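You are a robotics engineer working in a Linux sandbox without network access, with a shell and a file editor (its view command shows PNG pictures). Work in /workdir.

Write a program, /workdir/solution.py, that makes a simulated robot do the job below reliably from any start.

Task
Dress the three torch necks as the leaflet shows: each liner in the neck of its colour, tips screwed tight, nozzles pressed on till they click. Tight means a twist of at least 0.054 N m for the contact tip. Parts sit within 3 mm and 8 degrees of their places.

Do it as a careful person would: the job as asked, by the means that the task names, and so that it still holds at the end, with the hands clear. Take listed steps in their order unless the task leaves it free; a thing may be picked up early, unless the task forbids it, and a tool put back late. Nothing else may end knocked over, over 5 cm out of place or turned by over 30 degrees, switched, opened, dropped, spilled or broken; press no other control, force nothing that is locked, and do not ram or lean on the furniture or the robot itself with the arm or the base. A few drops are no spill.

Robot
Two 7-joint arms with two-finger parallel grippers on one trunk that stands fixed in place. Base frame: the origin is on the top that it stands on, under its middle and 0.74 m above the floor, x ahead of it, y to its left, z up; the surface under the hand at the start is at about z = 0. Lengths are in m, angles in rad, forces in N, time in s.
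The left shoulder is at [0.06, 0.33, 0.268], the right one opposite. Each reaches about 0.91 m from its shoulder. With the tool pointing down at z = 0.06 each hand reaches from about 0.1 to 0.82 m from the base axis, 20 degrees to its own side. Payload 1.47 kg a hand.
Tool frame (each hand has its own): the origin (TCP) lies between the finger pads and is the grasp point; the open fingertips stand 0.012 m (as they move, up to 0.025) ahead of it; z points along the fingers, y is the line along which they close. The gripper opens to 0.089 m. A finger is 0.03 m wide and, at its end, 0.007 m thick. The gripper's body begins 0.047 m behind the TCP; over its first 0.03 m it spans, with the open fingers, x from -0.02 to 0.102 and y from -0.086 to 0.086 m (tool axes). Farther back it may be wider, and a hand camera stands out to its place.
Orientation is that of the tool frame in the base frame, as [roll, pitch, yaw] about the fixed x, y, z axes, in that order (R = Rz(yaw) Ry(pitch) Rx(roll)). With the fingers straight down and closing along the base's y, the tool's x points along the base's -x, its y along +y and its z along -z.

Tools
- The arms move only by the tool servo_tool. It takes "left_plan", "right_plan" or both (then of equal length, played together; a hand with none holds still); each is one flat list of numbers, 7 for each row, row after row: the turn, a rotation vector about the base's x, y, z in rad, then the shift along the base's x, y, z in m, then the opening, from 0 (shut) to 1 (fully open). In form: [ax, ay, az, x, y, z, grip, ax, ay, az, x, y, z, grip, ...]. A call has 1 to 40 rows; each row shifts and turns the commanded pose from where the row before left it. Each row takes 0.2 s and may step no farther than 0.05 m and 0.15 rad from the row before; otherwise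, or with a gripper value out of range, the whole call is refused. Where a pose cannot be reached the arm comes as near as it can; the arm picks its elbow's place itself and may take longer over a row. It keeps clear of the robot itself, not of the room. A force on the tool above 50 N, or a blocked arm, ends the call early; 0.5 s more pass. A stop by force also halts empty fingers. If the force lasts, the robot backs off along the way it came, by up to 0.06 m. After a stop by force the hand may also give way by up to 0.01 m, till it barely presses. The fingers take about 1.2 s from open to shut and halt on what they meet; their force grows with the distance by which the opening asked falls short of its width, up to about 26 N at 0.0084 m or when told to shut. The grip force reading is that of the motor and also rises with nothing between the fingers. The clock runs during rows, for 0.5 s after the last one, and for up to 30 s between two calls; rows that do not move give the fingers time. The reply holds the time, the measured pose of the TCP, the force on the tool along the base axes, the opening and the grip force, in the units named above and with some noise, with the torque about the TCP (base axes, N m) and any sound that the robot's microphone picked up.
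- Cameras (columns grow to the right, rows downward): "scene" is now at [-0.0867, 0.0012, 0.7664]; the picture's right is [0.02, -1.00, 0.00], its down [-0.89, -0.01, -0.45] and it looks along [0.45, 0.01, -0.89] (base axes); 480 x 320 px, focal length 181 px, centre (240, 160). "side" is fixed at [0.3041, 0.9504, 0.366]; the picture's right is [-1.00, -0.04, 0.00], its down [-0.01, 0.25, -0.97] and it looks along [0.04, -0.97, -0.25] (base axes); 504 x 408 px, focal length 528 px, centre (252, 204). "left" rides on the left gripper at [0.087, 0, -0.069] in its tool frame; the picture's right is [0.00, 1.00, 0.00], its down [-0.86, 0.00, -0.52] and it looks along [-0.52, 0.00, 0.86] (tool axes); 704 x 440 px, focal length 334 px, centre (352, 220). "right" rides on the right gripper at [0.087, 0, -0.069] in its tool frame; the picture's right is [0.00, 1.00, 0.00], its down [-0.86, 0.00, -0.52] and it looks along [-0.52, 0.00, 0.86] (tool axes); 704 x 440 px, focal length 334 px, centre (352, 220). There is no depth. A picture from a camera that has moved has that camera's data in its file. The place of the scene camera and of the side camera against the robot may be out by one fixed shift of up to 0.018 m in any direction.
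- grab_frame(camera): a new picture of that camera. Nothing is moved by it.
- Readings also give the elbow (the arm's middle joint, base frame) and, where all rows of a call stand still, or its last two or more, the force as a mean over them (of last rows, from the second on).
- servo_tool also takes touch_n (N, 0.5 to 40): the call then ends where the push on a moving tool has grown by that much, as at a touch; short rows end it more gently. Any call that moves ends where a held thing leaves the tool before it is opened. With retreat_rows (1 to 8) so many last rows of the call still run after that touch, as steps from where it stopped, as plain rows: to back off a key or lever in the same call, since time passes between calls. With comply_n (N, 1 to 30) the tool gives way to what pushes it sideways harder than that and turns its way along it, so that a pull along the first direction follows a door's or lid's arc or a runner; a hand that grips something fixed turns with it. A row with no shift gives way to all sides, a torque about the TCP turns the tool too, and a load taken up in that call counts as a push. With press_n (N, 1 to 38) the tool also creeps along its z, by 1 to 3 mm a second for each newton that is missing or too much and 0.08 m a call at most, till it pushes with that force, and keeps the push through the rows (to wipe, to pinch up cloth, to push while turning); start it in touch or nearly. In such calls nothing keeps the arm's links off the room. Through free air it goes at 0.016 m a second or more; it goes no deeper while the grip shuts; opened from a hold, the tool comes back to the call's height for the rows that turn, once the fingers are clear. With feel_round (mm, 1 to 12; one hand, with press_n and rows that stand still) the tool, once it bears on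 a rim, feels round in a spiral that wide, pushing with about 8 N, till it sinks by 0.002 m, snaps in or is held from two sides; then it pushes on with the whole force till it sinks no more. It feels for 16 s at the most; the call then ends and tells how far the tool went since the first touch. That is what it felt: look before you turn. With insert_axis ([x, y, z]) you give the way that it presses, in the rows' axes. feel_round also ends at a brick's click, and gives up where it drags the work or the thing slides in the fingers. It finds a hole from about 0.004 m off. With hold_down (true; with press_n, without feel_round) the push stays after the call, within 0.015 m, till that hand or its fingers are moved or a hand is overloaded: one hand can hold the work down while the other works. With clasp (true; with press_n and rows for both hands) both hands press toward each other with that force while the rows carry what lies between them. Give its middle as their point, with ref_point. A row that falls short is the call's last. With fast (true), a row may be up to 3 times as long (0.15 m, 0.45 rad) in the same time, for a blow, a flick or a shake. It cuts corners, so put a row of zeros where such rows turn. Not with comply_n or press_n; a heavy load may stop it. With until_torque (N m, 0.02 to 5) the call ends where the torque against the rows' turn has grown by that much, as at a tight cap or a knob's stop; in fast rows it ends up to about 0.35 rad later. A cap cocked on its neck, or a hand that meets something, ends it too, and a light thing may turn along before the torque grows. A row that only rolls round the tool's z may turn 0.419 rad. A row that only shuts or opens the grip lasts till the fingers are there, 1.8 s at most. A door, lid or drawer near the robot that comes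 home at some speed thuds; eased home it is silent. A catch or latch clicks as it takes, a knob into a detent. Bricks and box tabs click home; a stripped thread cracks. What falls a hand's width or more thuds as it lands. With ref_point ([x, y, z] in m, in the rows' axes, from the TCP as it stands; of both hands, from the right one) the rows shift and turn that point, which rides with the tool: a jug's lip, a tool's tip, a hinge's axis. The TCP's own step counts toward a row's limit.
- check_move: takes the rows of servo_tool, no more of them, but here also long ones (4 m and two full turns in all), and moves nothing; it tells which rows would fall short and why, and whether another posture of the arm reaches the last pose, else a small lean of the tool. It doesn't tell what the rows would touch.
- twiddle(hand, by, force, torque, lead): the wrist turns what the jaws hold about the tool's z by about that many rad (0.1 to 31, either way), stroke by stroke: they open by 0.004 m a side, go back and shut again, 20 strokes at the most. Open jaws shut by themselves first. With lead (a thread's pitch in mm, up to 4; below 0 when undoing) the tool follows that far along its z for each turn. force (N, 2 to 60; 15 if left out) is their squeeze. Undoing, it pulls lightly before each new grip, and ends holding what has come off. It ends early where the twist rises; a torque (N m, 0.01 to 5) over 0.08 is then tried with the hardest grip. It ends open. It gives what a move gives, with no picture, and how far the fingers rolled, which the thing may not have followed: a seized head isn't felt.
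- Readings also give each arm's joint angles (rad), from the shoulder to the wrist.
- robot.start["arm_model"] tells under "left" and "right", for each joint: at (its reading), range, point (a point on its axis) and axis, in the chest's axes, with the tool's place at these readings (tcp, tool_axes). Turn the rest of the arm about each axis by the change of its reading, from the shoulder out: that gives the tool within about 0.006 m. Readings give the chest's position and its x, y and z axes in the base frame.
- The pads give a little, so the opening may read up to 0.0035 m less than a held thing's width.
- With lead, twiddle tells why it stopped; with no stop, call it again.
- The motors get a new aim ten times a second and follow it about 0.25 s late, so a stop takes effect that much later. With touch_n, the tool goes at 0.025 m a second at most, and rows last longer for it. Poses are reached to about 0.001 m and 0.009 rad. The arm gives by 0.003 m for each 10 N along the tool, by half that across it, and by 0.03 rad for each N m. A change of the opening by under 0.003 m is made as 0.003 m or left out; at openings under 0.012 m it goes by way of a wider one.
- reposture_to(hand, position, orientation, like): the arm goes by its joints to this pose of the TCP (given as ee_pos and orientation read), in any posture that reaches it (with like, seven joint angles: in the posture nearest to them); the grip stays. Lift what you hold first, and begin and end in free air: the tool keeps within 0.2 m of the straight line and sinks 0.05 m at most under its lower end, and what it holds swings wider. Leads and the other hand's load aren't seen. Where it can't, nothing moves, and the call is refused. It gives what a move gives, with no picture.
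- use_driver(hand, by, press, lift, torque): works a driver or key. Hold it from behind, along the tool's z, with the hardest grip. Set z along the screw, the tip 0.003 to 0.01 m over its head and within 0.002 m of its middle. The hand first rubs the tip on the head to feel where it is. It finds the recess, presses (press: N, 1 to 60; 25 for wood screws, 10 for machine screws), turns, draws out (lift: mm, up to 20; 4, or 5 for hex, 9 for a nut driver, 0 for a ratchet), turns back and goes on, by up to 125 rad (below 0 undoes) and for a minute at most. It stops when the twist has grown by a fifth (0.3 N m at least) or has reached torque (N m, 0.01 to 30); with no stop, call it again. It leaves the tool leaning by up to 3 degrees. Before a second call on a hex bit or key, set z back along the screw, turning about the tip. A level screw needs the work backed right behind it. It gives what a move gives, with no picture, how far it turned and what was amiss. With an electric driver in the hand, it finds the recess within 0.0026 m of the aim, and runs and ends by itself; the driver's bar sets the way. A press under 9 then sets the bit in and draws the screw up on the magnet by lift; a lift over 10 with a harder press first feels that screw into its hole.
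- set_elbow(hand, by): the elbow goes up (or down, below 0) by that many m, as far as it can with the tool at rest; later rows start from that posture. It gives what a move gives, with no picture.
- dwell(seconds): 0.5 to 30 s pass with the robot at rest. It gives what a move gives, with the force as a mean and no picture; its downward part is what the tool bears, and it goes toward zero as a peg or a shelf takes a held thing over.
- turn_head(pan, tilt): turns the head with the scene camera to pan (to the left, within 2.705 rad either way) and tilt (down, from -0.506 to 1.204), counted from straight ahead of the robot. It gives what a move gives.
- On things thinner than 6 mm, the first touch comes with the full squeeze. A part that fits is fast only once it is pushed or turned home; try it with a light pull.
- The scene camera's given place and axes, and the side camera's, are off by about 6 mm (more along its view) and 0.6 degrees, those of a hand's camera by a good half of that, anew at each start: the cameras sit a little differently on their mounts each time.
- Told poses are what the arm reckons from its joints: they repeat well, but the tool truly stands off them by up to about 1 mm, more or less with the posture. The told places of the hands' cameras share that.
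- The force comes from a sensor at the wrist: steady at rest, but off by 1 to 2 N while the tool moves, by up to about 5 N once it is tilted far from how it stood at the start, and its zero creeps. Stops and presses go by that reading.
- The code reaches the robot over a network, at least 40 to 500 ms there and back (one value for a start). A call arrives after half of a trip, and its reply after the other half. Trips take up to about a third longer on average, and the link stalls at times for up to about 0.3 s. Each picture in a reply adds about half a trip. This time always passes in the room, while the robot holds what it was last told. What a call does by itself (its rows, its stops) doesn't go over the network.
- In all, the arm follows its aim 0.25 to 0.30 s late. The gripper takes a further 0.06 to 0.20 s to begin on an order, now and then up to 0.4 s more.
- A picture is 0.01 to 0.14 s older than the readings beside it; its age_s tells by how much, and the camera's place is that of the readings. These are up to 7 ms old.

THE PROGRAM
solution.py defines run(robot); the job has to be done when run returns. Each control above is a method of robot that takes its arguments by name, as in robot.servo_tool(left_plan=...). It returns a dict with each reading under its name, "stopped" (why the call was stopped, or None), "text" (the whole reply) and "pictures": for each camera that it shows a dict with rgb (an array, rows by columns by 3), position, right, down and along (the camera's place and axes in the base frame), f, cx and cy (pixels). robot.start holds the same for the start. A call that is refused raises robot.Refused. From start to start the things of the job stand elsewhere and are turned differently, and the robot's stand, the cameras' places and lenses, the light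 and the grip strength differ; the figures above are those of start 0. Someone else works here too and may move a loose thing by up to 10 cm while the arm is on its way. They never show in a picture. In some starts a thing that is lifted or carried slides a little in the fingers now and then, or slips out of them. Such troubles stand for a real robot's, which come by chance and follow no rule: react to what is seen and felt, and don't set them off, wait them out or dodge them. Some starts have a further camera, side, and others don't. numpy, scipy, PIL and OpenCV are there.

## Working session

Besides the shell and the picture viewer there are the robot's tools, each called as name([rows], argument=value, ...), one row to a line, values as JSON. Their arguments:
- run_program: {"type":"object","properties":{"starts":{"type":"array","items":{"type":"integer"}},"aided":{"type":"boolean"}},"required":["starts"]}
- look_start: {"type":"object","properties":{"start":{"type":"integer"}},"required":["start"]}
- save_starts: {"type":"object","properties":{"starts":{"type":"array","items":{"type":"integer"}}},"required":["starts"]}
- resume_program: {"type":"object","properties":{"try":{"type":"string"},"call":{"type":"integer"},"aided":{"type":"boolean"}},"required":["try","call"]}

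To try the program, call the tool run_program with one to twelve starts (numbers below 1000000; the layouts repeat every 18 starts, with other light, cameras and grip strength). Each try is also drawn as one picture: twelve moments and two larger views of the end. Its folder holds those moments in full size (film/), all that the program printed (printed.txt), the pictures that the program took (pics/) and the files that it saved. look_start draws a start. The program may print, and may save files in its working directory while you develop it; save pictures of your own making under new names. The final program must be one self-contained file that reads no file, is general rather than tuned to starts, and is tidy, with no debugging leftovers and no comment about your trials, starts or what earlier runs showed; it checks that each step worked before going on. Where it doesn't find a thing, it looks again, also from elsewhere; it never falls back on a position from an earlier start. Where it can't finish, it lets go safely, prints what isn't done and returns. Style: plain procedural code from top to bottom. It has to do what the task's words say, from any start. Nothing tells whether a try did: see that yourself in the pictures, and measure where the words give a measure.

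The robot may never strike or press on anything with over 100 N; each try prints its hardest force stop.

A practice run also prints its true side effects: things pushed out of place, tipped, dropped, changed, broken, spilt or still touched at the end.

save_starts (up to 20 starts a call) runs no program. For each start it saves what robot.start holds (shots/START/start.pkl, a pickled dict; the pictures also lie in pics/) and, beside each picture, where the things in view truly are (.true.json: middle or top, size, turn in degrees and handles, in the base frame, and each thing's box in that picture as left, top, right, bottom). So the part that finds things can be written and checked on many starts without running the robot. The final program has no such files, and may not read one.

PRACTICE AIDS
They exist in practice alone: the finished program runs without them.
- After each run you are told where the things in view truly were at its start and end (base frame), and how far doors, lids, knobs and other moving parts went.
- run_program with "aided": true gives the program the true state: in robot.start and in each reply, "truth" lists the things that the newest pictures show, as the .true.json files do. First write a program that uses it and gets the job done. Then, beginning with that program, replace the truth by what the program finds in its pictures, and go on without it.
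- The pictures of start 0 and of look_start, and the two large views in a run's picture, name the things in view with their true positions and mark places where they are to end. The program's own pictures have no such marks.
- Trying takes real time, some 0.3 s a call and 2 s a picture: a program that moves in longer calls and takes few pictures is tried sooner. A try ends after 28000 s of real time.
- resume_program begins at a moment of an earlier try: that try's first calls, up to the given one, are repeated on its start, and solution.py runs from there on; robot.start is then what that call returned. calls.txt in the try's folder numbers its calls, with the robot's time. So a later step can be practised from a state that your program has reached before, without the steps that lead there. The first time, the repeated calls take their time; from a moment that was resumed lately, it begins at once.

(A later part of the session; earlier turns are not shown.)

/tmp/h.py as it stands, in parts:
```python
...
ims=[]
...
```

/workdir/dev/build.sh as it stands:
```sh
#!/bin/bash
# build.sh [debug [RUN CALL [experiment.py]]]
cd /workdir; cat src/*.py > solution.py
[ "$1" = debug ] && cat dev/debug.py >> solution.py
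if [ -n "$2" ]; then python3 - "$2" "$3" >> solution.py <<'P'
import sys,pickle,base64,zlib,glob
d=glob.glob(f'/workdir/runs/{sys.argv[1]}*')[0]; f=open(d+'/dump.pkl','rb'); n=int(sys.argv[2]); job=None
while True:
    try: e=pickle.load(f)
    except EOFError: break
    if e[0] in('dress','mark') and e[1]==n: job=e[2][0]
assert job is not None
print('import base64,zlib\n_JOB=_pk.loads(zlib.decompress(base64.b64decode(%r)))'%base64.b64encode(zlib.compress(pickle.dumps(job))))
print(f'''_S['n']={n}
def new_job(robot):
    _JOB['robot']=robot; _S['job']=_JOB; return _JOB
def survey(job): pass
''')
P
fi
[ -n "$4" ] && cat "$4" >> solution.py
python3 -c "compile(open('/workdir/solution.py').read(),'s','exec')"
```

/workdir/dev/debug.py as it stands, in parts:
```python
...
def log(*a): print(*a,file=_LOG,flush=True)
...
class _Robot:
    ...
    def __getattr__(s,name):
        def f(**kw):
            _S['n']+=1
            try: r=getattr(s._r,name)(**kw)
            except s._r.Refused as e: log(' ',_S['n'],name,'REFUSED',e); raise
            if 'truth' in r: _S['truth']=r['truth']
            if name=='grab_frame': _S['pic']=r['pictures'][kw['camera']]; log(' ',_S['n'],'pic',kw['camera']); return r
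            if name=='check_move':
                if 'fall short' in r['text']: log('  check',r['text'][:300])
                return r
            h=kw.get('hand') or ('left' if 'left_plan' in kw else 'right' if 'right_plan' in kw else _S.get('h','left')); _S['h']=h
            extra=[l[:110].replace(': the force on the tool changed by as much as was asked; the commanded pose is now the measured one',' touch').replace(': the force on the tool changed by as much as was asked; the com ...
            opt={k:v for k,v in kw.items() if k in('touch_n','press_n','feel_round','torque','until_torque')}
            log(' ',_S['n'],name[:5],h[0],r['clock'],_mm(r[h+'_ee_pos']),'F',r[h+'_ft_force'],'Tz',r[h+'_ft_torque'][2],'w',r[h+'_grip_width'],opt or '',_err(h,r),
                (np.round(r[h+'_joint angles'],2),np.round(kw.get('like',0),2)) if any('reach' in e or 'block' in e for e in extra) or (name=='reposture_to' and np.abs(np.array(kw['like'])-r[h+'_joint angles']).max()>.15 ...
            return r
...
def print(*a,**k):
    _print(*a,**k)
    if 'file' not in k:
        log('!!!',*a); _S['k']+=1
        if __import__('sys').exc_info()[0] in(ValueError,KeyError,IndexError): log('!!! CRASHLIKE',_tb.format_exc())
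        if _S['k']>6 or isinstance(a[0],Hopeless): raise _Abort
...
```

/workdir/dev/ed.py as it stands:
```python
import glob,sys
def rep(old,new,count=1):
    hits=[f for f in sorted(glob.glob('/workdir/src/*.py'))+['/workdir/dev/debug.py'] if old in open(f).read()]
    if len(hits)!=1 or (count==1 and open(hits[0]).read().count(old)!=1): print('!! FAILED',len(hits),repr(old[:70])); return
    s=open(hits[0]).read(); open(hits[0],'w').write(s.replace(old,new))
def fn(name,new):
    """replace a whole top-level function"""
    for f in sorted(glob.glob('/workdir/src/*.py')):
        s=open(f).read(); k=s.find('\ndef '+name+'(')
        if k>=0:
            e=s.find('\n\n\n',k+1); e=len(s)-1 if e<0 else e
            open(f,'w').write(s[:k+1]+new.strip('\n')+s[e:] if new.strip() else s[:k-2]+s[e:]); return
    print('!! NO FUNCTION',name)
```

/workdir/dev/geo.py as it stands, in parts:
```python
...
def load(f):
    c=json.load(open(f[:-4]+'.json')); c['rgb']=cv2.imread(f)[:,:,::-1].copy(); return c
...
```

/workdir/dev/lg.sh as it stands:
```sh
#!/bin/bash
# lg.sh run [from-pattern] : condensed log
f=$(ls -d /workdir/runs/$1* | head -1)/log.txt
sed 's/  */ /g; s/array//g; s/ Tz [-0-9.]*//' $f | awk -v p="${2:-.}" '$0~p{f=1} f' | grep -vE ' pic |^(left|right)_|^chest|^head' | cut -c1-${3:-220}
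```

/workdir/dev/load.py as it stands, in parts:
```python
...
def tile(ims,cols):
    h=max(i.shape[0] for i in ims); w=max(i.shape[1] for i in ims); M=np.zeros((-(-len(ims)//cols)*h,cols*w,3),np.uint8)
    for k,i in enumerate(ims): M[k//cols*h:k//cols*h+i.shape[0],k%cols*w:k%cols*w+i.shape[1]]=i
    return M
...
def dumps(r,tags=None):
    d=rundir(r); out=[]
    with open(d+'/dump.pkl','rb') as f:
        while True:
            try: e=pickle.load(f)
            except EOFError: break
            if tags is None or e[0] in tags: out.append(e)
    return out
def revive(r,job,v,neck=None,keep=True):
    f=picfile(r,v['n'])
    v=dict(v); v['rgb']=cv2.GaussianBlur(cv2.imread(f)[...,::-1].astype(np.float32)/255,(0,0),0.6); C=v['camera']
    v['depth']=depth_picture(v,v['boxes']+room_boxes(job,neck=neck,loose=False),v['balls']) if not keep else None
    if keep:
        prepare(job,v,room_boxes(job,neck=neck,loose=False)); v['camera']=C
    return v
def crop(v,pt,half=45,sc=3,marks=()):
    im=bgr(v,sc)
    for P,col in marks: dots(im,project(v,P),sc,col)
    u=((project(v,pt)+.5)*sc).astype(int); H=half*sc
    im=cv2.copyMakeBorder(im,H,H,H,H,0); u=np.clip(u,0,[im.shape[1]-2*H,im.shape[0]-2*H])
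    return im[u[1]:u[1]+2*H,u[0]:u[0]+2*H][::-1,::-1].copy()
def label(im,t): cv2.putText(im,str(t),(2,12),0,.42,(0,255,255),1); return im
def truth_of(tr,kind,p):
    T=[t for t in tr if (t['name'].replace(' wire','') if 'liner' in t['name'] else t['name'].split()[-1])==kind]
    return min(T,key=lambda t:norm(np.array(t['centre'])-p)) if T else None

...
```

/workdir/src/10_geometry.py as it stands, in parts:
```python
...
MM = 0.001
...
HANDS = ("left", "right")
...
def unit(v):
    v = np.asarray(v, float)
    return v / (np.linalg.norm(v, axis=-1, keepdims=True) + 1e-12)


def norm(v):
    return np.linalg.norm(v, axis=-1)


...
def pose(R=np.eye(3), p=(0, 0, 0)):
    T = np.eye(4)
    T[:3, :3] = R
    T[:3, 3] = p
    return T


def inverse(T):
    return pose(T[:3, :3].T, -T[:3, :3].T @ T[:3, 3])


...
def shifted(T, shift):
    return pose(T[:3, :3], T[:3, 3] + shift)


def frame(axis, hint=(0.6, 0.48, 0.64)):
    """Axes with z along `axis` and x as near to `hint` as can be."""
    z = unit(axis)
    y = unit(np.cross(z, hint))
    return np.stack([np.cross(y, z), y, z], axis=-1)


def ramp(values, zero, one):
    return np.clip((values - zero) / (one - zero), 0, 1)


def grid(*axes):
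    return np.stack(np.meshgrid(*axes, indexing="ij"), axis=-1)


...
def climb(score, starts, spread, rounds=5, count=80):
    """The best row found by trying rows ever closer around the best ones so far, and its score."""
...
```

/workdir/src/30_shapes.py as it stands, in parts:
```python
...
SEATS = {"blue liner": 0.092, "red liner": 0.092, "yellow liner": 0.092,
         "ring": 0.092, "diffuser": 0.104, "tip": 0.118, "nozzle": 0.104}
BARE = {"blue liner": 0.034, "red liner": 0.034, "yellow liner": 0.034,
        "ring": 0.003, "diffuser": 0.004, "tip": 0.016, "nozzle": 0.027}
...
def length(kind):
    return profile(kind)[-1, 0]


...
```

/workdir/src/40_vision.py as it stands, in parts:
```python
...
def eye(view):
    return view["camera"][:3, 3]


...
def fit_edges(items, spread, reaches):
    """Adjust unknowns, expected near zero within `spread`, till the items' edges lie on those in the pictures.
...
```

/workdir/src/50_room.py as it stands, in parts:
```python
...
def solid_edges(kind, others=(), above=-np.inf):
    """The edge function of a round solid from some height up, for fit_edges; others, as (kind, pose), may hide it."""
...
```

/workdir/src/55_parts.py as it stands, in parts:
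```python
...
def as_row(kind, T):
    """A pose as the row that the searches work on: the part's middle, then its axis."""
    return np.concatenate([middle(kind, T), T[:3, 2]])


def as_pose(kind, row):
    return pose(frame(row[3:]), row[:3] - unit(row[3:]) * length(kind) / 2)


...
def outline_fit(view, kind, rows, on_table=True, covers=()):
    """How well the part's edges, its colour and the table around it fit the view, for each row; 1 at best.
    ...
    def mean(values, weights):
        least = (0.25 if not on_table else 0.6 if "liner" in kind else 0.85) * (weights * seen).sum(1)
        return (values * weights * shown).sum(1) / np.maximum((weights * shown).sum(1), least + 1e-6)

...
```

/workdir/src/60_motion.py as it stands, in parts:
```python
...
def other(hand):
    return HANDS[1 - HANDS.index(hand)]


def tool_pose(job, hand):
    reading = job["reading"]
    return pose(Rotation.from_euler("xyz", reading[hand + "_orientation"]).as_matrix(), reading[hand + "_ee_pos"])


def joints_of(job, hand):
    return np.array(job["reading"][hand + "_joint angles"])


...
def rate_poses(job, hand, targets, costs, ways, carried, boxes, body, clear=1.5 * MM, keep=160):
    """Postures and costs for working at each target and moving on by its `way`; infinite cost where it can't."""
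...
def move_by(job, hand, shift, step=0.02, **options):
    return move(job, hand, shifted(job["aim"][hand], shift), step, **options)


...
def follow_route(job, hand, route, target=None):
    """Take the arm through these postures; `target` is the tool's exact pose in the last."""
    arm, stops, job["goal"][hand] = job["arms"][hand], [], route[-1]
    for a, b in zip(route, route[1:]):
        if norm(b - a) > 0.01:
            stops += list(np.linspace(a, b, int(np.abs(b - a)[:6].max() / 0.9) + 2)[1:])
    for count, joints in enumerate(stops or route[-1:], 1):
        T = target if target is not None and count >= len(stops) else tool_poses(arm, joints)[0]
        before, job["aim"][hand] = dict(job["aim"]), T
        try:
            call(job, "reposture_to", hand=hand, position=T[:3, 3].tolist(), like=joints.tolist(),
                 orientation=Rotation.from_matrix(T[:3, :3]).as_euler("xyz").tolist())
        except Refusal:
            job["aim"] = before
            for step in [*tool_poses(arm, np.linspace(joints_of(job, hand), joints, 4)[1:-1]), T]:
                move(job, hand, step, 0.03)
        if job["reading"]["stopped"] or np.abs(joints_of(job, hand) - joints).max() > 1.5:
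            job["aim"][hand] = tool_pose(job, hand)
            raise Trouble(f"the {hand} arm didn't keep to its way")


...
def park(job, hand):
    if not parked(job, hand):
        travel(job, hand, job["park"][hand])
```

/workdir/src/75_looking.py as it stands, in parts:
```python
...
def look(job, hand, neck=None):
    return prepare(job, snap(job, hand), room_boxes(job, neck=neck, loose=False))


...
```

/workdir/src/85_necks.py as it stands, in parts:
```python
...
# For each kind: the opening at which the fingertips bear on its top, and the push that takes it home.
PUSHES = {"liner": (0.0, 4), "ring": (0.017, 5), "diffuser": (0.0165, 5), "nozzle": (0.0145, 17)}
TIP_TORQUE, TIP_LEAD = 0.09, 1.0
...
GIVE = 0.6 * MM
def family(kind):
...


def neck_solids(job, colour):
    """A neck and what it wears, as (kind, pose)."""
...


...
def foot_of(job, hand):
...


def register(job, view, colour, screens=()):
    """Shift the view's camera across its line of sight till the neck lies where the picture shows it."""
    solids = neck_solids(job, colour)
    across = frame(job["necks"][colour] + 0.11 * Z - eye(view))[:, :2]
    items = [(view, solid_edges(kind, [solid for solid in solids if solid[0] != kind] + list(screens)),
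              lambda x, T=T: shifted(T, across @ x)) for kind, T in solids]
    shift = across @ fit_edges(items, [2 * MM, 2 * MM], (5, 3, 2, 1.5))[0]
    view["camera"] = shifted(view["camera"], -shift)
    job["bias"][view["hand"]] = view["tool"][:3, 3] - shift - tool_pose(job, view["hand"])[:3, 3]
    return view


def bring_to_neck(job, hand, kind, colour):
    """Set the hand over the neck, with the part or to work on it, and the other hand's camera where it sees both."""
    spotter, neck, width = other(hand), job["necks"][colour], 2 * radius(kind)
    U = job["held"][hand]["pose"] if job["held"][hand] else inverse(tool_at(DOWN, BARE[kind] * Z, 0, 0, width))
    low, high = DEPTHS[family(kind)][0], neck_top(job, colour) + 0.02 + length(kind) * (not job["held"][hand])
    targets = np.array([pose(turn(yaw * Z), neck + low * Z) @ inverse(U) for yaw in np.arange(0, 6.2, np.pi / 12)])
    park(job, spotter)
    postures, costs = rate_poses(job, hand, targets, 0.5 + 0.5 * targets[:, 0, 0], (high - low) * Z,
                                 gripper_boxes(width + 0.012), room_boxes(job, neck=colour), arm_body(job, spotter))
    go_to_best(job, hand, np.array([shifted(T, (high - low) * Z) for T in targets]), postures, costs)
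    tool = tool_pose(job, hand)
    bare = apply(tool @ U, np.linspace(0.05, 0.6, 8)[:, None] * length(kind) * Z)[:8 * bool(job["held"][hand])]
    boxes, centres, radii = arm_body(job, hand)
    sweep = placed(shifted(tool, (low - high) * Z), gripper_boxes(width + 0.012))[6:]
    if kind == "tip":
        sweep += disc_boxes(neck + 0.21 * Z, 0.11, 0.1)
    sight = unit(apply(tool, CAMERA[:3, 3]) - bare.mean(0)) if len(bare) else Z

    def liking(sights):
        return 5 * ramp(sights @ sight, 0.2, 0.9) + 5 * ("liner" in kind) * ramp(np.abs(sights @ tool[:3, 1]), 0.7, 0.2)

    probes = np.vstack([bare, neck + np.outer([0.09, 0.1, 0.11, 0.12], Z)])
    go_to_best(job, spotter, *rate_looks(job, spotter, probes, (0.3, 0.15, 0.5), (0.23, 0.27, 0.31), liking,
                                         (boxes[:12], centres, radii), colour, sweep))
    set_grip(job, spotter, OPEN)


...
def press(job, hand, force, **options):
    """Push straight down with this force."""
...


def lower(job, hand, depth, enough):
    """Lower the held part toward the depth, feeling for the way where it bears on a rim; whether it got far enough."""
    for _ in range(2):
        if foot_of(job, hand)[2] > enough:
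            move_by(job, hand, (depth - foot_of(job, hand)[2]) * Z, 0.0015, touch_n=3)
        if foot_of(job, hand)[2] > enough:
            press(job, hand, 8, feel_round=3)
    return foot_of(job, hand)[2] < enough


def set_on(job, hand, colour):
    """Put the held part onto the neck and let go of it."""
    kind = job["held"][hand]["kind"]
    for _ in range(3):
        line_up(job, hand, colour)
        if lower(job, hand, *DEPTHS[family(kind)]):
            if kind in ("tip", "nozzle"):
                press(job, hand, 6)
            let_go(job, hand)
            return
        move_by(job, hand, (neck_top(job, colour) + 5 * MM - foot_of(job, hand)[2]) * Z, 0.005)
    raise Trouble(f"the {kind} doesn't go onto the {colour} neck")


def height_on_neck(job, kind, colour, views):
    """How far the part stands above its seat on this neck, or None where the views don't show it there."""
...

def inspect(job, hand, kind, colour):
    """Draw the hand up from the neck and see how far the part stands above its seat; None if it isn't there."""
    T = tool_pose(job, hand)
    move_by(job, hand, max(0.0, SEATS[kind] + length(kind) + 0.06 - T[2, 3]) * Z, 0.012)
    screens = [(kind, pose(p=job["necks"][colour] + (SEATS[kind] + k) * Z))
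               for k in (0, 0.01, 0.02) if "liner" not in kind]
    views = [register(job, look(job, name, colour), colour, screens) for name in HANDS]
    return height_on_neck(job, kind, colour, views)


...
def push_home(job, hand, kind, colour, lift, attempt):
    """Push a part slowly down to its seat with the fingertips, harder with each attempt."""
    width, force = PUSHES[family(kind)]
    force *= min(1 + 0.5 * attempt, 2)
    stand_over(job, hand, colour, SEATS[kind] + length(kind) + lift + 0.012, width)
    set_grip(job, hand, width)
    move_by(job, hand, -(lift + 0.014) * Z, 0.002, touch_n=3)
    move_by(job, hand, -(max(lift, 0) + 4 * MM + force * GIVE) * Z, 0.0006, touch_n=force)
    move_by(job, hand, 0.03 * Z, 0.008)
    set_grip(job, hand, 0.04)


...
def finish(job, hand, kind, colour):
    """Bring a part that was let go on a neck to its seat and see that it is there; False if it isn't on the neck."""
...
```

```bash
cd /workdir; dev/lg.sh 026_start79 '===== nozzle blue' 260 | sed "s/stopped in row/stop/; s/: the force on the tool changed.*/ touch/" | grep -m1 -B9 -A8 push_home; ls runs/026_start79; grep -E '^ *(951|952|953|954|955)\b' runs/026_start79/calls.txt | cut -c1-400; grep -h -A4 'push_home.*nozzle' runs/026*/log.txt | grep "touch_n': 17" | grep -c snap;  grep -h -A4 'push_home.*nozzle' runs/026*/log.txt | grep -E "touch_n': (17|25|34)" | grep -v snap | sed 's/  */ /g' | cut -c1-200
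```

```text
 585 servo r 1091.5 [288.7 85. 211.1] F [0.2, 0.0, -0.9] w 0.0256 {'touch_n': 5} e [-0.2 -0.1 -0.3] [-2. 5. -0.] 
 586 servo r 1098.4 [288.9 85.6 168.7] F [0.2, 0.0, 0.0] w 0.0256 {'touch_n': 3} e [-0. 0.5 9.2] [-2. 5. -0.] ['stop 31 (right hand) touch
 587 servo r 1104.6 [291.5 85.5 159.7] F [0.3, 0.7, -0.4] w 0.026 {'press_n': 8, 'feel_round': 3} e [ 2.6 0.4 -9. ] [ 2. 21. -3.] ['the right tool went since the first touch: [0.0023, -0.0003, -0.0086]', 'stop 5 (right hand): it sank and bears again,
 lowered to [292. 85.9 108.5] | truth d=[-1. 0.1 28.5] tilt 2 yaw -102.0 z [0.109, 0.164]
 588 servo r 1106.2 [291.6 85.6 159.6] F [-1.2, -2.2, 5.8] w 0.026 {'press_n': 6} e [ 0.1 0.1 -0.1] [-3. 2. -1.] 
 589 servo r 1107.6 [291.5 85.5 159.5] F [0.1, 0.1, -0.2] w 0.038 e [-0.1 -0.1 -0.1] [ 2. -0. -0.] 
finish right nozzle blue
 590 servo r 1109.2 [291.2 85.3 215.4] F [0.5, -0.3, -0.6] w 0.038 e [-0.4 -0.3 -2.7] [ 2. -0. -0.] 
 lift 4.7 | truth d=[0.5 0.6 6. ] tilt 2 yaw -102.0 z [0.109, 0.164]
push_home right nozzle blue 0.004679727761026866
 593 servo r 1111.5 [289.9 84.9 199.8] F [0.3, 0.1, -0.5] w 0.038 {'touch_n': 6} e [0. 0. 0.1] [ 2. -0. 1.] 
 594 servo r 1112.8 [290. 84.8 199.8] F [0.2, 0.0, -0.6] w 0.014 e [ 0.1 -0.1 0.1] [ 2. -0. -1.] 
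 595 servo r 1115.0 [290.1 85. 188.4] F [0.2, -0.1, 0.5] w 0.014 {'touch_n': 3} e [0.2 0.1 7.4] [ 1. -0. -1.] ['stop 8 (right hand) touch
 596 servo r 1120.3 [291.8 87.7 186.1] F [0.1, -1.3, 1.4] w 0.014 {'touch_n': 17.0} e [ 1.9 2.8 16.6] [11. -8. -1.] ['stop 23 (right hand) touch
 597 servo r 1121.7 [292.4 88. 216. ] F [0.3, 0.0, -0.6] w 0.014 e [ 2.5 3.1 -0.1] [12. -8. -1.] 
 598 servo r 1123.1 [291.3 87.8 215.6] F [0.3, -0.1, -0.6] w 0.04 e [-1.1 -0.2 -0.4] [11. -8. -1.] 
 599 servo r 1123.9 [291.6 87.9 218.2] F [0.4, 0.1, -0.6] w 0.04 e [-0.8 -0.1 -0.2] [12. -8. -1.] 
 lift None | truth d=[1.5 2.6 4. ] tilt 7 yaw -102.0 z [0.106, 0.164]
calls.txt
dump.pkl
film
film.png
log.txt
pics
printed.txt
solution.py
951 1821.8 s servo_tool
952 1823.0 s servo_tool
953 1824.2 s servo_tool
954 1825.6 s servo_tool
955 1828.0 s servo_tool
28
 679 servo l 1335.6 [347.4 31.8 187.4] F [-1.8, -0.5, 1.9] Tz 0.04 w 0.0099 {'touch_n': 17.0} e [ 2.3 -4.4 14.4] [-20. -6. -5.] ['stopped in row 24 (left hand): the force on the tool changed by as muc
 596 servo r 1120.3 [291.8 87.7 186.1] F [0.1, -1.3, 1.4] Tz 0.03 w 0.014 {'touch_n': 17.0} e [ 1.9 2.8 16.6] [11. -8. -1.] ['stopped in row 23 (right hand): the force on the tool changed by as much a
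```

```bash
cd /workdir; cat > dev/t.py <<'E'
exec(open('/workdir/dev/load.py').read())
r='026_start79'; ims=[]
for tag,n,(job,kind,colour,views),tr in dumps(r,('height',)):
    if kind=='nozzle' and colour=='blue' and len(ims)<6:
        for v in views:
            v=revive(r,job,v,colour); ims.append(label(crop(v,job['necks'][colour]+.13*Z,60,2),n))
cv2.imwrite('v/a.png',tile(ims,6))
E
OMP_NUM_THREADS=1 python3 dev/t.py
```

```text
(no output)
```

View /workdir/v/a.png

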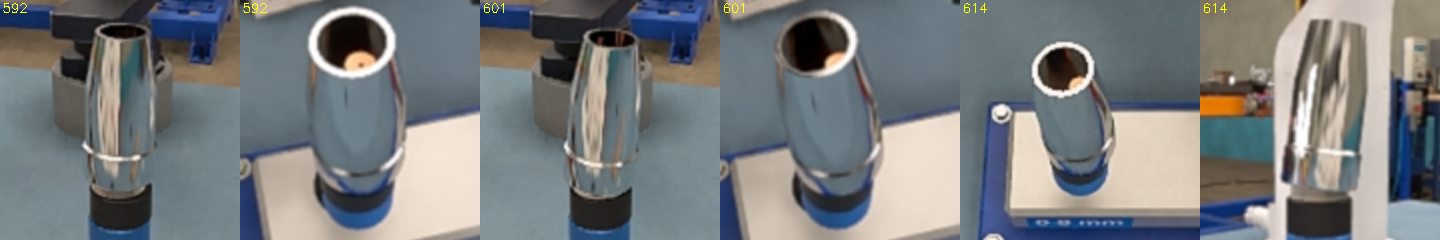

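```bash
cd /workdir; grep -B12 -m1 "keep to its way" runs/026_start70/log.txt | sed 's/  */ /g; s/array//g; s/ F \[.*\] Tz [-0-9.]*//' | cut -c1-200 | head -10; cat > dev/t.py <<'E'
exec(open('/workdir/dev/load.py').read())
r='026_start70'
tag,n,(job,hand,views),tr=[e for e in dumps(r,('gauge',)) if e[1]<695][-1]
print(n,hand,{h:joints_of(job,h).round(2) for h in HANDS}); print(job['arms']['right']['range'].round(2).T)
E
OMP_NUM_THREADS=1 python3 dev/t.py; grep -B8 -A12 "^  679 " runs/026_start7[0-8]/log.txt runs/026_start8*/log.txt | grep -B8 -A12 "w 0.0099" | sed 's/  */ /g; s/^runs.026_//' | cut -c1-170 | grep -v pic | head -24
```

```text
bring_to_neck right nozzle yellow
 687 repos l 1493.9 [240.1 -53. 240.1] w 0.0417 e [ 0.2 -0.5 0.1] [ 2. -1. -1.] 
 688 repos l 1495.7 [431.7 84.9 288.4] w 0.0417 e [-0.2 0.5 -0.4] [-1. -0. -3.] 
 689 repos l 1497.6 [496.6 345.9 309.2] w 0.0417 e [ 0. 0.9 -0.1] [-6. -3. 0.] 
 690 repos l 1500.2 [357.4 610.1 317.7] w 0.0417 e [ 0.4 -0.8 -0.1] [ 2. 2. -3.] 
 691 repos l 1502.2 [ 48.6 708.7 340.3] w 0.0417 e [-0.1 -1.2 0.3] [-2. -4. 4.] 
 692 repos r 1504.7 [ 239.7 -136.9 239.8] w 0.0255 e [ 0.2 -0.6 -0.2] [1. 0. 2.] 
 693 repos r 1506.7 [442.1 -54.3 317. ] w 0.0255 e [ 0.4 -0.2 0.3] [1. 1. 2.] 
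 694 reposture_to REFUSED it found no way there; nothing moved
 695 servo r 1509.3 [484.2 -56.4 329. ] w 0.0255 e [-0.3 -0.4 -0.3] [-2. 3. -1.] 
681 left {'left': array([ 1.08,  0.06, -0.01,  2.58,  2.28,  0.54,  0.47]), 'right': array([ 0.25, -0.17, -0.53,  2.82, -2.28, -0.92, -0.96])}
[[-3.05 -2.02 -3.05 -0.05 -3.05 -1.66 -3.05]
 [ 3.05  2.06  3.05  3.16  3.05  3.11  3.05]]
start75/log.txt- 673 servo l 1324.0 [342.9 35.1 215.7] F [-1.4, 0.1, -0.1] Tz 0.02 w 0.0381 e [-0.5 0.7 -2.4] [-2. -1. 0.] 
start75/log.txt- lift 2.2 | truth d=[-0.7 -0.2 7. ] tilt 3 yaw -90.0 z [0.111, 0.166]
start75/log.txt-push_home left nozzle blue 0.002227576063091598
start75/log.txt- 676 servo l 1326.5 [345. 36.7 197.8] F [-1.8, 0.1, 0.0] Tz 0.03 w 0.0381 {'touch_n': 6} e [-0.1 0.5 -0.5] [-2. -2. -1.] 
start75/log.txt- 677 servo l 1327.9 [345.3 36.3 198.1] F [-1.8, 0.4, 0.0] Tz 0.03 w 0.015 e [ 0.2 0.1 -0.2] [-4. -2. -1.] 
start75/log.txt- 678 servo l 1330.0 [345.9 35.2 189.4] F [-1.9, 0.0, 0.2] Tz 0.03 w 0.015 {'touch_n': 3} e [ 0.8 -1. 7.3] [-4. -2. -1.] ['stopped in row 7 (left hand): th
start75/log.txt: 679 servo l 1335.6 [347.4 31.8 187.4] F [-1.8, -0.5, 1.9] Tz 0.04 w 0.0099 {'touch_n': 17.0} e [ 2.3 -4.4 14.4] [-20. -6. -5.] ['stopped in row 24 (left 
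start75/log.txt- 680 servo l 1337.2 [346.6 32.2 217.1] F [-1.6, 0.4, -0.4] Tz 0.03 w 0.0153 e [ 1.5 -4. -0.3] [-20. -8. -5.] 
start75/log.txt- 681 servo l 1338.5 [346.6 32.2 216.9] F [-1.8, 0.3, -0.3] Tz 0.03 w 0.0405 e [ 0. 0. -0.2] [-20. -8. -5.] 
start75/log.txt- 682 servo l 1339.4 [346.6 32.2 218. ] F [-1.8, -0.1, -0.4] Tz 0.03 w 0.0405 e [ 0. 0. -0.2] [-20. -8. -5.] 
start75/log.txt- lift 1.8 | truth d=[-0.7 -1.2 4. ] tilt 4 yaw -91.0 z [0.106, 0.163]
start75/log.txt-push_home left nozzle blue 0.001780019314454717
start75/log.txt- 685 servo l 1342.1 [344.5 35.9 196.7] F [-1.4, 0.1, 0.0] Tz 0.03 w 0.0405 {'touch_n': 6} e [ 0.5 -0.2 -0.5] [-20. -8. -5.] 
start75/log.txt- 686 servo l 1343.0 [344.2 36.9 196.7] F [-1.7, -0.1, -0.2] Tz 0.03 w 0.0405 {'touch_n': 5} e [ 0.6 0.3 -0.8] [-20. -8. -5.] 
start75/log.txt- 687 servo l 1344.3 [344.2 36.9 196.7] F [-1.5, 0.1, -0.2] Tz 0.03 w 0.0143 e [ 0.6 0.3 -0.8] [-20. -8. -5.] 
start75/log.txt- 688 servo l 1346.4 [344.2 36.3 186.7] F [-1.9, 0.4, 0.7] Tz 0.03 w 0.0143 {'touch_n': 3} e [ 0.6 -0.3 5. ] [-20. -8. -5.] ['stopped in row 7 (left hand):
start75/log.txt- 689 servo l 1352.9 [344.9 35.7 183.7] F [-1.4, -0.2, 1.1] Tz 0.03 w 0.015 {'touch_n': 25.5} e [ 1.3 -0.9 18.1] [-19. -9. -7.] ['heard: snap', 'stopped in
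```

```bash
cd /workdir; cat > /tmp/e.py <<'E'
exec(open('/workdir/dev/ed.py').read())
rep('''            stops += list(np.linspace(a, b, int(np.abs(b - a)[:6].max() / 0.9) + 2)[1:])''',
'''            between = np.linspace(a, b, int(np.abs(b - a)[:6].max() / 0.9) + 2)[1:-1]
            # With a straight wrist the tool's pose leaves the posture open, so that is no place to stop.
            stops += [joints for joints in between if abs(joints[5]) > 0.3] + [b]''')
rep('np.abs(joints_of(job, hand) - joints).max() > 1.5:','np.abs(joints_of(job, hand) - joints)[:4].max() > 1.2:')
rep("log(' ',_S['n'],name,'REFUSED',e); raise","log(' ',_S['n'],name,'REFUSED',e,*([joints_of(_S['job'],kw['hand']).round(2),np.round(kw['like'],2)] if 'like' in kw else [])); raise")
E
python3 /tmp/e.py; cat > dev/t.py <<'E'
exec(open('/workdir/dev/load.py').read())
import collections
D=collections.defaultdict(list); B=collections.defaultdict(list); L=collections.defaultdict(list)
for d in sorted(glob.glob('/workdir/runs/02[46]_*')):
    r=os.path.basename(d); last=None
    for tag,n,a,tr in dumps(r,('gauge','height')):
        job=a[0]
        if tag=='gauge': last=(a[1],dict(job['bias']),job['held'][a[1]]['kind']); 
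        if tag=='gauge' and len(job['bias'])==2 and tool_pose(job,a[1])[2,2]<-.9: B[family(last[2])].append(norm(job['bias'][a[1]][:2]))
        if tag=='height' and last:
            h=last[0]; e=[norm((job['bias'][x]-last[1][x])) for x in (h,other(h))]; D[family(a[1])].append(e)
            if max(e)>3e-3: print(r,n,a[1],a[2],(np.array(e)*1e3).round(1),(job['bias'][h]*1e3).round(1),(last[1][h]*1e3).round(1))
for k in D: print(k,len(D[k]),'own',(np.percentile(np.array(D[k])[:,0],[50,90,99,100])*1e3).round(1),'spotter',(np.percentile(np.array(D[k])[:,1],[50,90,99,100])*1e3).round(1),'bias at line-up',(np.percentile(B[k],[50,90,99,100])*1e3).round(1))
E
OMP_NUM_THREADS=1 python3 dev/t.py
```

```text
024_start19 687 nozzle red [4.8 0.1] [ 3.  -1.2  0.6] [-1.1  0.4 -1.2]
026_start75 253 diffuser blue [3.  0.2] [1.8 0.  1.6] [-0.7 -0.3 -0. ]
026_start75 675 nozzle blue [3.8 0.3] [-2.4 -1.  -1. ] [0.8 0.2 0.7]
026_start75 750 nozzle red [3.8 0.4] [-1.9 -0.8 -0.7] [0.9 0.8 1.2]
026_start75 760 nozzle red [3.2 0.3] [-1.9  0.4 -0.4] [0.9 0.8 1.2]
liner 72 own [0.4 0.9 2.5 2.6] spotter [0.  0.1 0.2 0.4] bias at line-up [1.  1.7 2.8 3.3]
ring 74 own [0.4 1.  1.6 1.9] spotter [0.2 0.5 1.  1. ] bias at line-up [1.  1.8 2.4 2.6]
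diffuser 72 own [0.6 1.4 2.4 3. ] spotter [0.9 1.3 1.6 1.7] bias at line-up [0.9 1.6 2.2 2.3]
tip 145 own [0.7 1.4 1.9 2.1] spotter [0.2 0.6 0.9 1.1] bias at line-up [0.9 1.6 2.1 2.5]
nozzle 149 own [0.5 1.3 3.8 4.8] spotter [0.2 0.7 1.  2.2] bias at line-up [1.  1.7 2.2 2.5]
```

```bash
cd /workdir; cat > /tmp/e.py <<'E'
exec(open('/workdir/dev/ed.py').read())
fn('register','''
def register(job, view, colour, screens, anew=True):
    """Shift the view's camera across its line of sight till the neck lies where the picture shows it.

    That gives the hand's bias: how far it truly stands from where it reads. Unless `anew`, a known one is only refined.
    """
    hand, solids = view["hand"], neck_solids(job, colour)
    spread, reaches = 2 * MM, (5, 3, 2, 1.5)
    if hand in job["bias"] and not anew:
        view["camera"], spread, reaches = shifted(view["camera"], job["bias"][hand]), 0.4 * MM, (2, 1.5)
    across = frame(job["necks"][colour] + 0.11 * Z - eye(view))[:, :2]
    items = [(view, solid_edges(kind, [solid for solid in solids if solid[0] != kind] + screens),
              lambda x, T=T: shifted(T, across @ x)) for kind, T in solids]
    view["camera"] = shifted(view["camera"], -across @ fit_edges(items, [spread, spread], reaches)[0])
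    job["bias"][hand] = (view["camera"] @ inverse(job["mounts"][hand]) - tool_pose(job, hand))[:3, 3]
    return view
''')
rep('views = [register(job, look(job, name, colour), colour, screens) for name in HANDS]\n    return height','views = [register(job, look(job, name, colour), colour, screens, False) for name in HANDS]\n    return height')
rep('''    park(job, spotter)
    postures, costs = rate_poses(job, hand, targets, 0.5''','''    job["bias"] = {}
    park(job, spotter)
    postures, costs = rate_poses(job, hand, targets, 0.5''')
rep('''def inspect(job, hand, kind, colour):''','''def leaning_on_neck(job, kind, colour, views):
    """The pose, leaning a little any way, in which the views show the part best on this neck, and its fit."""
    covers, seat = neck_solids(job, colour), job["necks"][colour] + SEATS[kind] * Z

    def rows(xs):
        axes = unit(np.pad(xs[:, 3:], ((0, 0), (0, 1)), constant_values=1))
        return np.hstack([seat + xs[:, :3] + axes * length(kind) / 2, axes])

    def score(xs):
        astray = ramp(norm(xs[:, :2]), 2 * MM, 6 * MM) + ramp(norm(xs[:, 3:]), 0.25, 0.5) + ramp(xs[:, 2], 0, -4 * MM)
        return np.mean([outline_fit(view, kind, rows(xs), False, covers) for view in views], axis=0) - astray

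    leans = np.linspace(-0.2, 0.2, 9)
    starts = grid([0], [0], np.arange(0, 0.02, 0.002), leans, leans).reshape(-1, 5)
    x, fit = climb(score, starts, np.array([1 * MM, 1 * MM, 1 * MM, 0.03, 0.03]), 5, 120)
    return as_pose(kind, rows(x[None])[0]), fit


def inspect(job, hand, kind, colour):''')
E
python3 /tmp/e.py; cat > dev/t.py <<'E'
exec(open('/workdir/dev/load.py').read())
import collections
from multiprocessing import Pool
NEXT={'liner':'ring','ring':'diffuser','diffuser':'tip','tip':'nozzle'}
def one(r):
    out=[]; last=None
    for tag,n,a,tr in dumps(r,('gauge','height')):
        job=a[0]
        if tag=='gauge': last=dict(job['bias']); continue
        _,kind,colour,views=a; t=truth_of(tr,kind,job['necks'][colour]+(SEATS[kind]+length(kind)/2)*Z)
        if t is None or norm((np.array(t['centre'])-job['necks'][colour])[:2])>.008: continue
        true=t['centre'][2]-SEATS[kind]-length(kind)/2
        V=[revive(r,job,v,colour) for v in views]; old=height_on_neck(job,kind,colour,V)
        screens = [(kind, pose(p=job["necks"][colour] + (SEATS[kind] + k) * Z)) for k in (0, 0.01, 0.02) if "liner" not in kind]
        job['bias']=dict(last)
        for v in V: v['camera']=v['tool']@job['mounts'][v['hand']]; register(job,v,colour,screens,False)
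        last=dict(job['bias'])
        new=height_on_neck(job,kind,colour,V); T,fit=leaning_on_neck(job,kind,colour,V); neg=None
        if true<.002 and family(kind) in NEXT:
            job['dressed'][colour]=job['dressed'][colour]+[kind]; neg=leaning_on_neck(job,NEXT[family(kind)],colour,V)[1]
        out.append((r,n,family(kind),true,old,new,fit,T[2,3]-SEATS[kind],np.degrees(np.arccos(T[2,2])),t['tilt'],neg))
    return out
R=sum(Pool(2).map(one,[os.path.basename(d) for d in sorted(glob.glob('/workdir/runs/02[46]_*'))]),[]); pickle.dump(R,open('/tmp/R.pkl','wb'))
P=lambda v,s=1e3,q=(0,5,50,95,100):(np.percentile(v,q)*s).round(2)
for k in('liner','ring','diffuser','tip','nozzle'):
    E=[e for e in R if e[2]==k]
    print(k,len(E),'old',P([e[4]-e[3] for e in E if e[4] is not None]),'new',P([e[5]-e[3] for e in E if e[5] is not None]),'None',sum(e[4] is None for e in E),sum(e[5] is None for e in E))
    print('   lean fit',P([e[6] for e in E],1),'dz',P([e[7]-e[3] for e in E]),'tilt err',P([e[8]-min(e[9],180-e[9]) for e in E],1),'absent next',P([e[10] for e in E if e[10] is not None] or [0],1))
for e in R:
    if e[5] is None or e[4] is None or abs(e[5]-e[3])>2.2e-3: print(e[:3],[x and round(float(x),4) for x in e[3:]])
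E
time OMP_NUM_THREADS=1 python3 dev/t.py
```

```text
liner 72 old [-1.6  -1.09 -0.63 -0.05  0.64] new [-1.55 -1.06 -0.63 -0.08  1.15] None 0 0
   lean fit [0.61 0.65 0.79 0.82 0.82] dz [-0.01  0.    0.07  0.51  0.59] tilt err [0.   0.19 0.84 2.09 3.25] absent next [0.12 0.21 0.3  0.35 0.38]
ring 72 old [-1.53 -0.85  0.24  1.07  1.16] new [-1.24 -0.29  0.53  1.61  1.99] None 0 0
   lean fit [0.63 0.66 0.74 0.78 0.8 ] dz [-0.    0.05  0.58  1.3   1.66] tilt err [0.18 0.26 1.96 3.93 8.88] absent next [0.2  0.21 0.25 0.29 0.33]
diffuser 72 old [-1.98 -1.25 -0.8   0.12  0.78] new [-0.66 -0.32  0.21  0.87  0.96] None 0 0
   lean fit [0.49 0.57 0.72 0.77 0.81] dz [0.   0.04 0.34 0.7  0.99] tilt err [0.21 0.45 1.62 3.37 9.11] absent next [0.05 0.12 0.22 0.28 0.51]
tip 144 old [-2.92 -1.25 -0.47  0.38  1.08] new [-4.24 -2.23 -0.41  0.7   2.12] None 0 0
   lean fit [0.45 0.5  0.58 0.65 0.72] dz [-3.4  -3.32 -0.4  -0.17  0.04] tilt err [0.07 0.2  2.74 5.77 7.12] absent next [0.16 0.19 0.24 0.29 0.34]
nozzle 149 old [-5.72 -1.77 -0.28  0.64  1.54] new [-4.   -1.32 -0.07  0.78  1.14] None 2 2
   lean fit [0.44 0.5  0.55 0.59 0.62] dz [-1.05 -0.56  0.1   0.87  1.1 ] tilt err [-2.7  -1.16  0.25  1.56  2.94] absent next [0. 0. 0. 0. 0.]
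('024_start47', 411, 'tip') [0.0034, 0.003, 0.0012, 0.546, 0.0005, 3.9701, 0, None]
('024_start58', 375, 'tip') [0.0034, 0.0034, 0.0001, 0.4878, 0.0003, 0.682, 0, None]
('024_start58', 383, 'tip') [0.0004, 0.0001, -0.0031, 0.5312, 0.0, 4.583, 0, 0.1878]
('024_start58', 527, 'tip') [0.0034, 0.0026, -0.0008, 0.5052, -0.0, 3.4673, 0, None]
('024_start58', 534, 'tip') [0.0004, 0.0001, -0.003, 0.4726, 0.0, 1.1611, 0, 0.2142]
('024_start68', 534, 'tip') [0.0034, 0.0005, 0.0012, 0.4779, 0.0004, 3.0842, 0, None]
('024_start68', 542, 'tip') [0.0004, 0.0005, -0.0029, 0.4934, 0.0001, 1.6601, 0, 0.2771]
('024_start68', 614, 'nozzle') [0.005, 0.0017, 0.0025, 0.5104, 0.0061, 4.2354, 5.0, None]
('024_start68', 698, 'nozzle') [0.006, 0.0016, 0.0028, 0.5492, 0.006, 3.5064, 4.0, None]
('026_start72', 581, 'nozzle') [0.006, 0.0028, 0.0026, 0.5263, 0.006, 4.4196, 6.0, None]
('026_start72', 745, 'nozzle') [0.005, 0.0003, 0.001, 0.5089, 0.004, 5.053, 4.0, None]
('026_start75', 530, 'tip') [0.0034, 0.0033, -0.0001, 0.5552, 0.0, 0.0742, 0, None]
('026_start79', 601, 'nozzle') [0.004, None, None, 0.508, 0.0042, 7.5294, 7.0, None]
('026_start79', 614, 'nozzle') [0.004, None, None, 0.5057, 0.0049, 5.9514, 7.0, None]
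('026_start81', 548, 'tip') [0.0004, 0.0002, -0.0031, 0.5693, 0.0, 3.0984, 0, 0.2732]
real	5m29.896s
user	10m37.057s
sys	0m8.449s
```

```bash
cd /workdir; cat > /tmp/e.py <<'E'
exec(open('/workdir/dev/ed.py').read())
fn('height_on_neck','''
def upright_lift(job, kind, colour, views):
    """How far above its seat the views show the part upright on this neck, and the fit."""
    covers, seat = neck_solids(job, colour), pose(p=job["necks"][colour] + SEATS[kind] * Z)
    shifts = grid([0, -0.7, 0.7], [0, -0.7, 0.7], np.arange(-1, 30, 0.5)).reshape(-1, 3) * MM
    rows = as_row(kind, seat) + np.pad(shifts, ((0, 0), (0, 3)))
    fits = np.mean([outline_fit(view, kind, rows, False, covers) for view in views], axis=0)
    first = shifts[fits.argmax()]
    # The brass stem under a tip would pass for its foot, so only its upper edges count.
    above, reaches = (BARE[kind], (5, 3.5, 2.5, 1.5)) if kind == "tip" else (-np.inf, (2.5, 2, 1.5))
    items = [(view, solid_edges(kind, covers, above), lambda x: shifted(seat, first + x)) for view in views]
    return first[2] + fit_edges(items, [0.5 * MM, 0.5 * MM, 0.6 * reaches[0] * MM], reaches)[0][2], fits.max()
''')
fn('leaning_on_neck','''
def leaning_lift(job, kind, colour, views):
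    """How far above its seat the views show the part on this neck, leaning a little any way, and the fit."""
    covers, seat = neck_solids(job, colour), job["necks"][colour] + SEATS[kind] * Z

    def score(xs):
        axes = unit(np.pad(xs[:, 3:], ((0, 0), (0, 1)), constant_values=1))
        rows = np.hstack([seat + xs[:, :3] + axes * length(kind) / 2, axes])
        astray = ramp(norm(xs[:, :2]), 2 * MM, 6 * MM) + ramp(xs[:, 2], 0, -4 * MM) + ramp(norm(xs[:, 3:]), 0.25, 0.5)
        return np.mean([outline_fit(view, kind, rows, False, covers) for view in views], axis=0) - astray

    leans = np.linspace(-0.2, 0.2, 9)
    starts = grid([0], [0], np.arange(0, 0.02, 0.002), leans, leans).reshape(-1, 5)
    x, fit = climb(score, starts, np.array([1 * MM, 1 * MM, 1 * MM, 0.03, 0.03]), 5, 120)
    return x[2], fit


def height_on_neck(job, kind, colour, views):
    """How far the part stands above its seat on this neck, or None where the views don't show it there."""
    if kind != "nozzle":
        lift, fit = upright_lift(job, kind, colour, views)
        if fit > 0.37:
            return lift
    lift, fit = leaning_lift(job, kind, colour, views)
    return lift if fit > (0.38 if kind == "nozzle" else 0.45) else None
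''')
rep('''    views = [register(job, look(job, name, colour), colour, screens, False) for name in HANDS]''',
'''    # A nozzle hides most of its neck, which leaves too little to place the cameras by anew.
    views = [register(job, look(job, name, colour), colour, screens, kind != "nozzle") for name in HANDS]''')
rep('''            if kind in ("tip", "nozzle"):
                press(job, hand, 6)
''','''            if kind == "tip":
                press(job, hand, 6)
            if kind == "nozzle" and not job["clicked"]:
                push(job, hand, foot_of(job, hand)[2] - SEATS[kind], PUSHES[kind][1])
''')
rep('''def lower(job''','''def push(job, hand, way, force):
    """Go down slowly by about this far, till the hand bears with this force."""
    move_by(job, hand, -(max(way, 0) + 4 * MM + force * GIVE) * Z, 0.0006, touch_n=force)


def lower(job''')
rep('''    move_by(job, hand, -(max(lift, 0) + 4 * MM + force * GIVE) * Z, 0.0006, touch_n=force)
    move_by(job, hand, 0.03''','''    push(job, hand, lift, force * min(1 + 0.5 * attempt, 2))
    move_by(job, hand, 0.03''')
rep('''    force *= min(1 + 0.5 * attempt, 2)
''','')
rep('"nozzle": (0.0145, 17)','"nozzle": (0.005, 17)')
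E
python3 /tmp/e.py; sed -i "s/in('dress','mark')/in('dress','mark','height')/" dev/build.sh; cat > dev/x6.py <<'E'

_dress=dress
def dress(job,kind,colour):
    if colour=='blue':
        job['clicked']=False
        assert finish(job,'right',kind,colour); job['dressed'][colour].append(kind)
    else: _dress(job,kind,colour)
E
dev/build.sh debug 026_start79 601 dev/x6.py; grep -n -E '^ *(59[5-9]|60[0-3]) ' runs/026_start79/calls.txt; grep -c check_move runs/026_start79/calls.txt; grep -E '^ *59[69] ' runs/026_start79/log.txt | cut -c1-40
```

```text
595:595 1120.3 s servo_tool
596:596 1121.7 s servo_tool
597:597 1123.1 s servo_tool
598:598 1123.9 s servo_tool
599:599 1123.9 s grab_frame
600:600 1124.1 s grab_frame
601:601 1126.4 s reposture_to
602:602 1128.9 s reposture_to
603:603 1130.7 s reposture_to
64
  596 servo r 1120.3 [291.8  87.7 186.1]
  599 servo r 1123.9 [291.6  87.9 218.2]
```

resume_program(try="026_start79", call=600, aided=true)

```text
start 79: the program ran to its end; ended at 1407 s after 161 calls; force stops 0; side effects: none; picture: runs/027_start79/film.png
truly, at the start (base frame, m): blue wire liner middle [0.355, 0.25, 0.029], turned -90.0 degrees; insulator ring middle [0.385, 0.065, 0.006], turned -28.0 degrees; gas diffuser middle [0.3, 0.187, 0.007], turned 50.0 degrees; red wire liner middle [0.355, 0.2, 0.029], turned -90.0 degrees; insulator ring middle [0.481, 0.304, 0.006], turned 78.0 degrees; gas diffuser middle [0.28, 0.252, 0.007], turned -69.0 degrees; yellow wire liner middle [0.355, 0.3, 0.029], turned -90.0 degrees; insulator ring middle [0.133, 0.163, 0.006], turned -68.0 degrees; gas diffuser middle [0.212, 0.403, 0.007], turned -20.0 degrees; contact tip middle [0.277, -0.198, 0.006], turned -163.0 degrees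; plated nozzle middle [0.262, -0.326, 0.013], turned 100.0 degrees; contact tip middle [0.222, -0.105, 0.006], turned -99.0 degrees; plated nozzle middle [0.14, -0.14, 0.013], turned 168.0 degrees; contact tip middle [0.344, -0.16, 0.006], turned 28.0 degrees; plated nozzle middle [0.14, -0.395, 0.013], turned -93.0 degrees; leaflet middle [0.55, -0.089, 0.133], turned -83.0 degrees
truly, at the end (base frame, m): blue wire liner middle [0.29, 0.085, 0.117], turned 118.0 degrees; insulator ring middle [0.29, -0.085, 0.098], turned 10.0 degrees; gas diffuser middle [0.29, 0.085, 0.111], turned 43.0 degrees; red wire liner middle [0.29, 0.0, 0.117], turned -112.0 degrees; insulator ring middle [0.29, 0.085, 0.098], turned 41.0 degrees; gas diffuser middle [0.29, 0.0, 0.111], turned -76.0 degrees; yellow wire liner middle [0.29, -0.085, 0.117], turned -136.0 degrees; insulator ring middle [0.29, 0.0, 0.098], turned 59.0 degrees; gas diffuser middle [0.29, -0.085, 0.111], turned 142.0 degrees; contact tip middle [0.29, 0.085, 0.137], turned -93.0 degrees; plated nozzle middle [0.291, -0.001, 0.131], turned 85.0 degrees; contact tip middle [0.29, -0.085, 0.137], turned 111.0 degrees; plated nozzle middle [0.29, 0.086, 0.131], turned -102.0 degrees; contact tip middle [0.29, 0.0, 0.137], turned -87.0 degrees; plated nozzle middle [0.29, -0.086, 0.131], turned 108.0 degrees
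All three necks are dressed.
```

```bash
cd /workdir; dev/lg.sh 027 . 260 | sed "s/stopped in row/stop/; s/: the force on the tool changed.*/ touch/" | grep -E "!!!|lift|lowered|push_home|heard|press_n|'touch_n': (17|25|34)|=====|REFUSED|CRASH|Error" | cut -c1-200
```

```text
 lift 0.4 | truth d=[-0.5 0.6 0. ] tilt 1 yaw -102.0 z [0.104, 0.159]
push_home right nozzle blue 0.00037933645027574386
 608 servo r 1132.9 [290.4 85.3 183.5] F [-0.2, -0.1, 0.7] w 0.0044 {'touch_n': 17.0} e [ 0.2 1. 15. ] [ -9. -22. 6.] ['stop 18 (right hand) touch
 lift 0.3 | truth d=[-0.5 0.6 0. ] tilt 2 yaw -102.0 z [0.104, 0.159]
push_home right nozzle blue 0.00026831355811436045
 617 servo r 1148.7 [290.9 85.5 183.1] F [0.3, 0.0, 0.7] w 0.0048 {'touch_n': 25.5} e [ 0.5 1.5 19.3] [ -4. -16. 4.] ['stop 27 (right hand) touch
 lift 0.4 | truth d=[-0.5 -0.4 0. ] tilt 1 yaw -102.0 z [0.104, 0.158]
push_home right nozzle blue 0.00035709465823297493
 626 servo r 1165.9 [291.3 86.5 183.1] F [-0.1, -1.1, 1.4] w 0.004 {'touch_n': 34.0} e [ 0.9 2.8 24.8] [ -4. -23. 6.] ['stop 34 (right hand) touch
 lift 0.4 | truth d=[-0.5 0.6 0. ] tilt 2 yaw -102.0 z [0.104, 0.159]
===== nozzle red after call 631 cpu 4 wall 765
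 677 servo l 1256.3 [289.5 -0.1 161.6] F [0.3, 0.1, 1.2] w 0.0252 {'press_n': 8, 'feel_round': 3} e [ 1. -0.7 -8.5] [ 6. -7. -1.] ['the left tool went since the first touch: [0.0006, -0.0004, -0.0081]
 lowered to [291.6 0.5 109.6] | truth d=[-1.6 -0.5 27.4] tilt 1 yaw 87.0 z [0.109, 0.164]
 678 servo l 1261.8 [290.5 -0.8 156. ] F [2.3, 0.7, 0.5] w 0.0252 {'touch_n': 17} e [ 1. -0.7 14.2] [-2. -4. 2.] ['heard: snap', 'stop 25 (left hand) touch
 lift 1.0 | truth d=[ 0.8 -2. 0. ] tilt 2 yaw 85.0 z [0.104, 0.159]
===== nozzle yellow after call 682 cpu 19 wall 850
 699 reposture_to REFUSED it found no way there; nothing moved [-1.08 -0.23 0.26 2.79 -2.25 -0.36 -2.45] [-0.21 -0.26 0.1 2.78 -0.85 0.33 -1.6 ]
 lowered to [289.9 -84.2 114.5] | truth d=[ 0.1 -0.8 26.5] tilt 0 yaw 108.0 z [0.114, 0.169]
 751 servo l 1389.9 [289.1 -85.6 156.2] F [-0.3, 1.3, 1.1] w 0.0248 {'touch_n': 17} e [ 0.5 -0.7 13.9] [-3. -3. -0.] ['heard: snap', 'stop 34 (left hand) touch
 lift 0.9 | truth d=[ 0.3 -1.6 0. ] tilt 2 yaw 108.0 z [0.104, 0.159]
!!! All three necks are dressed.
```

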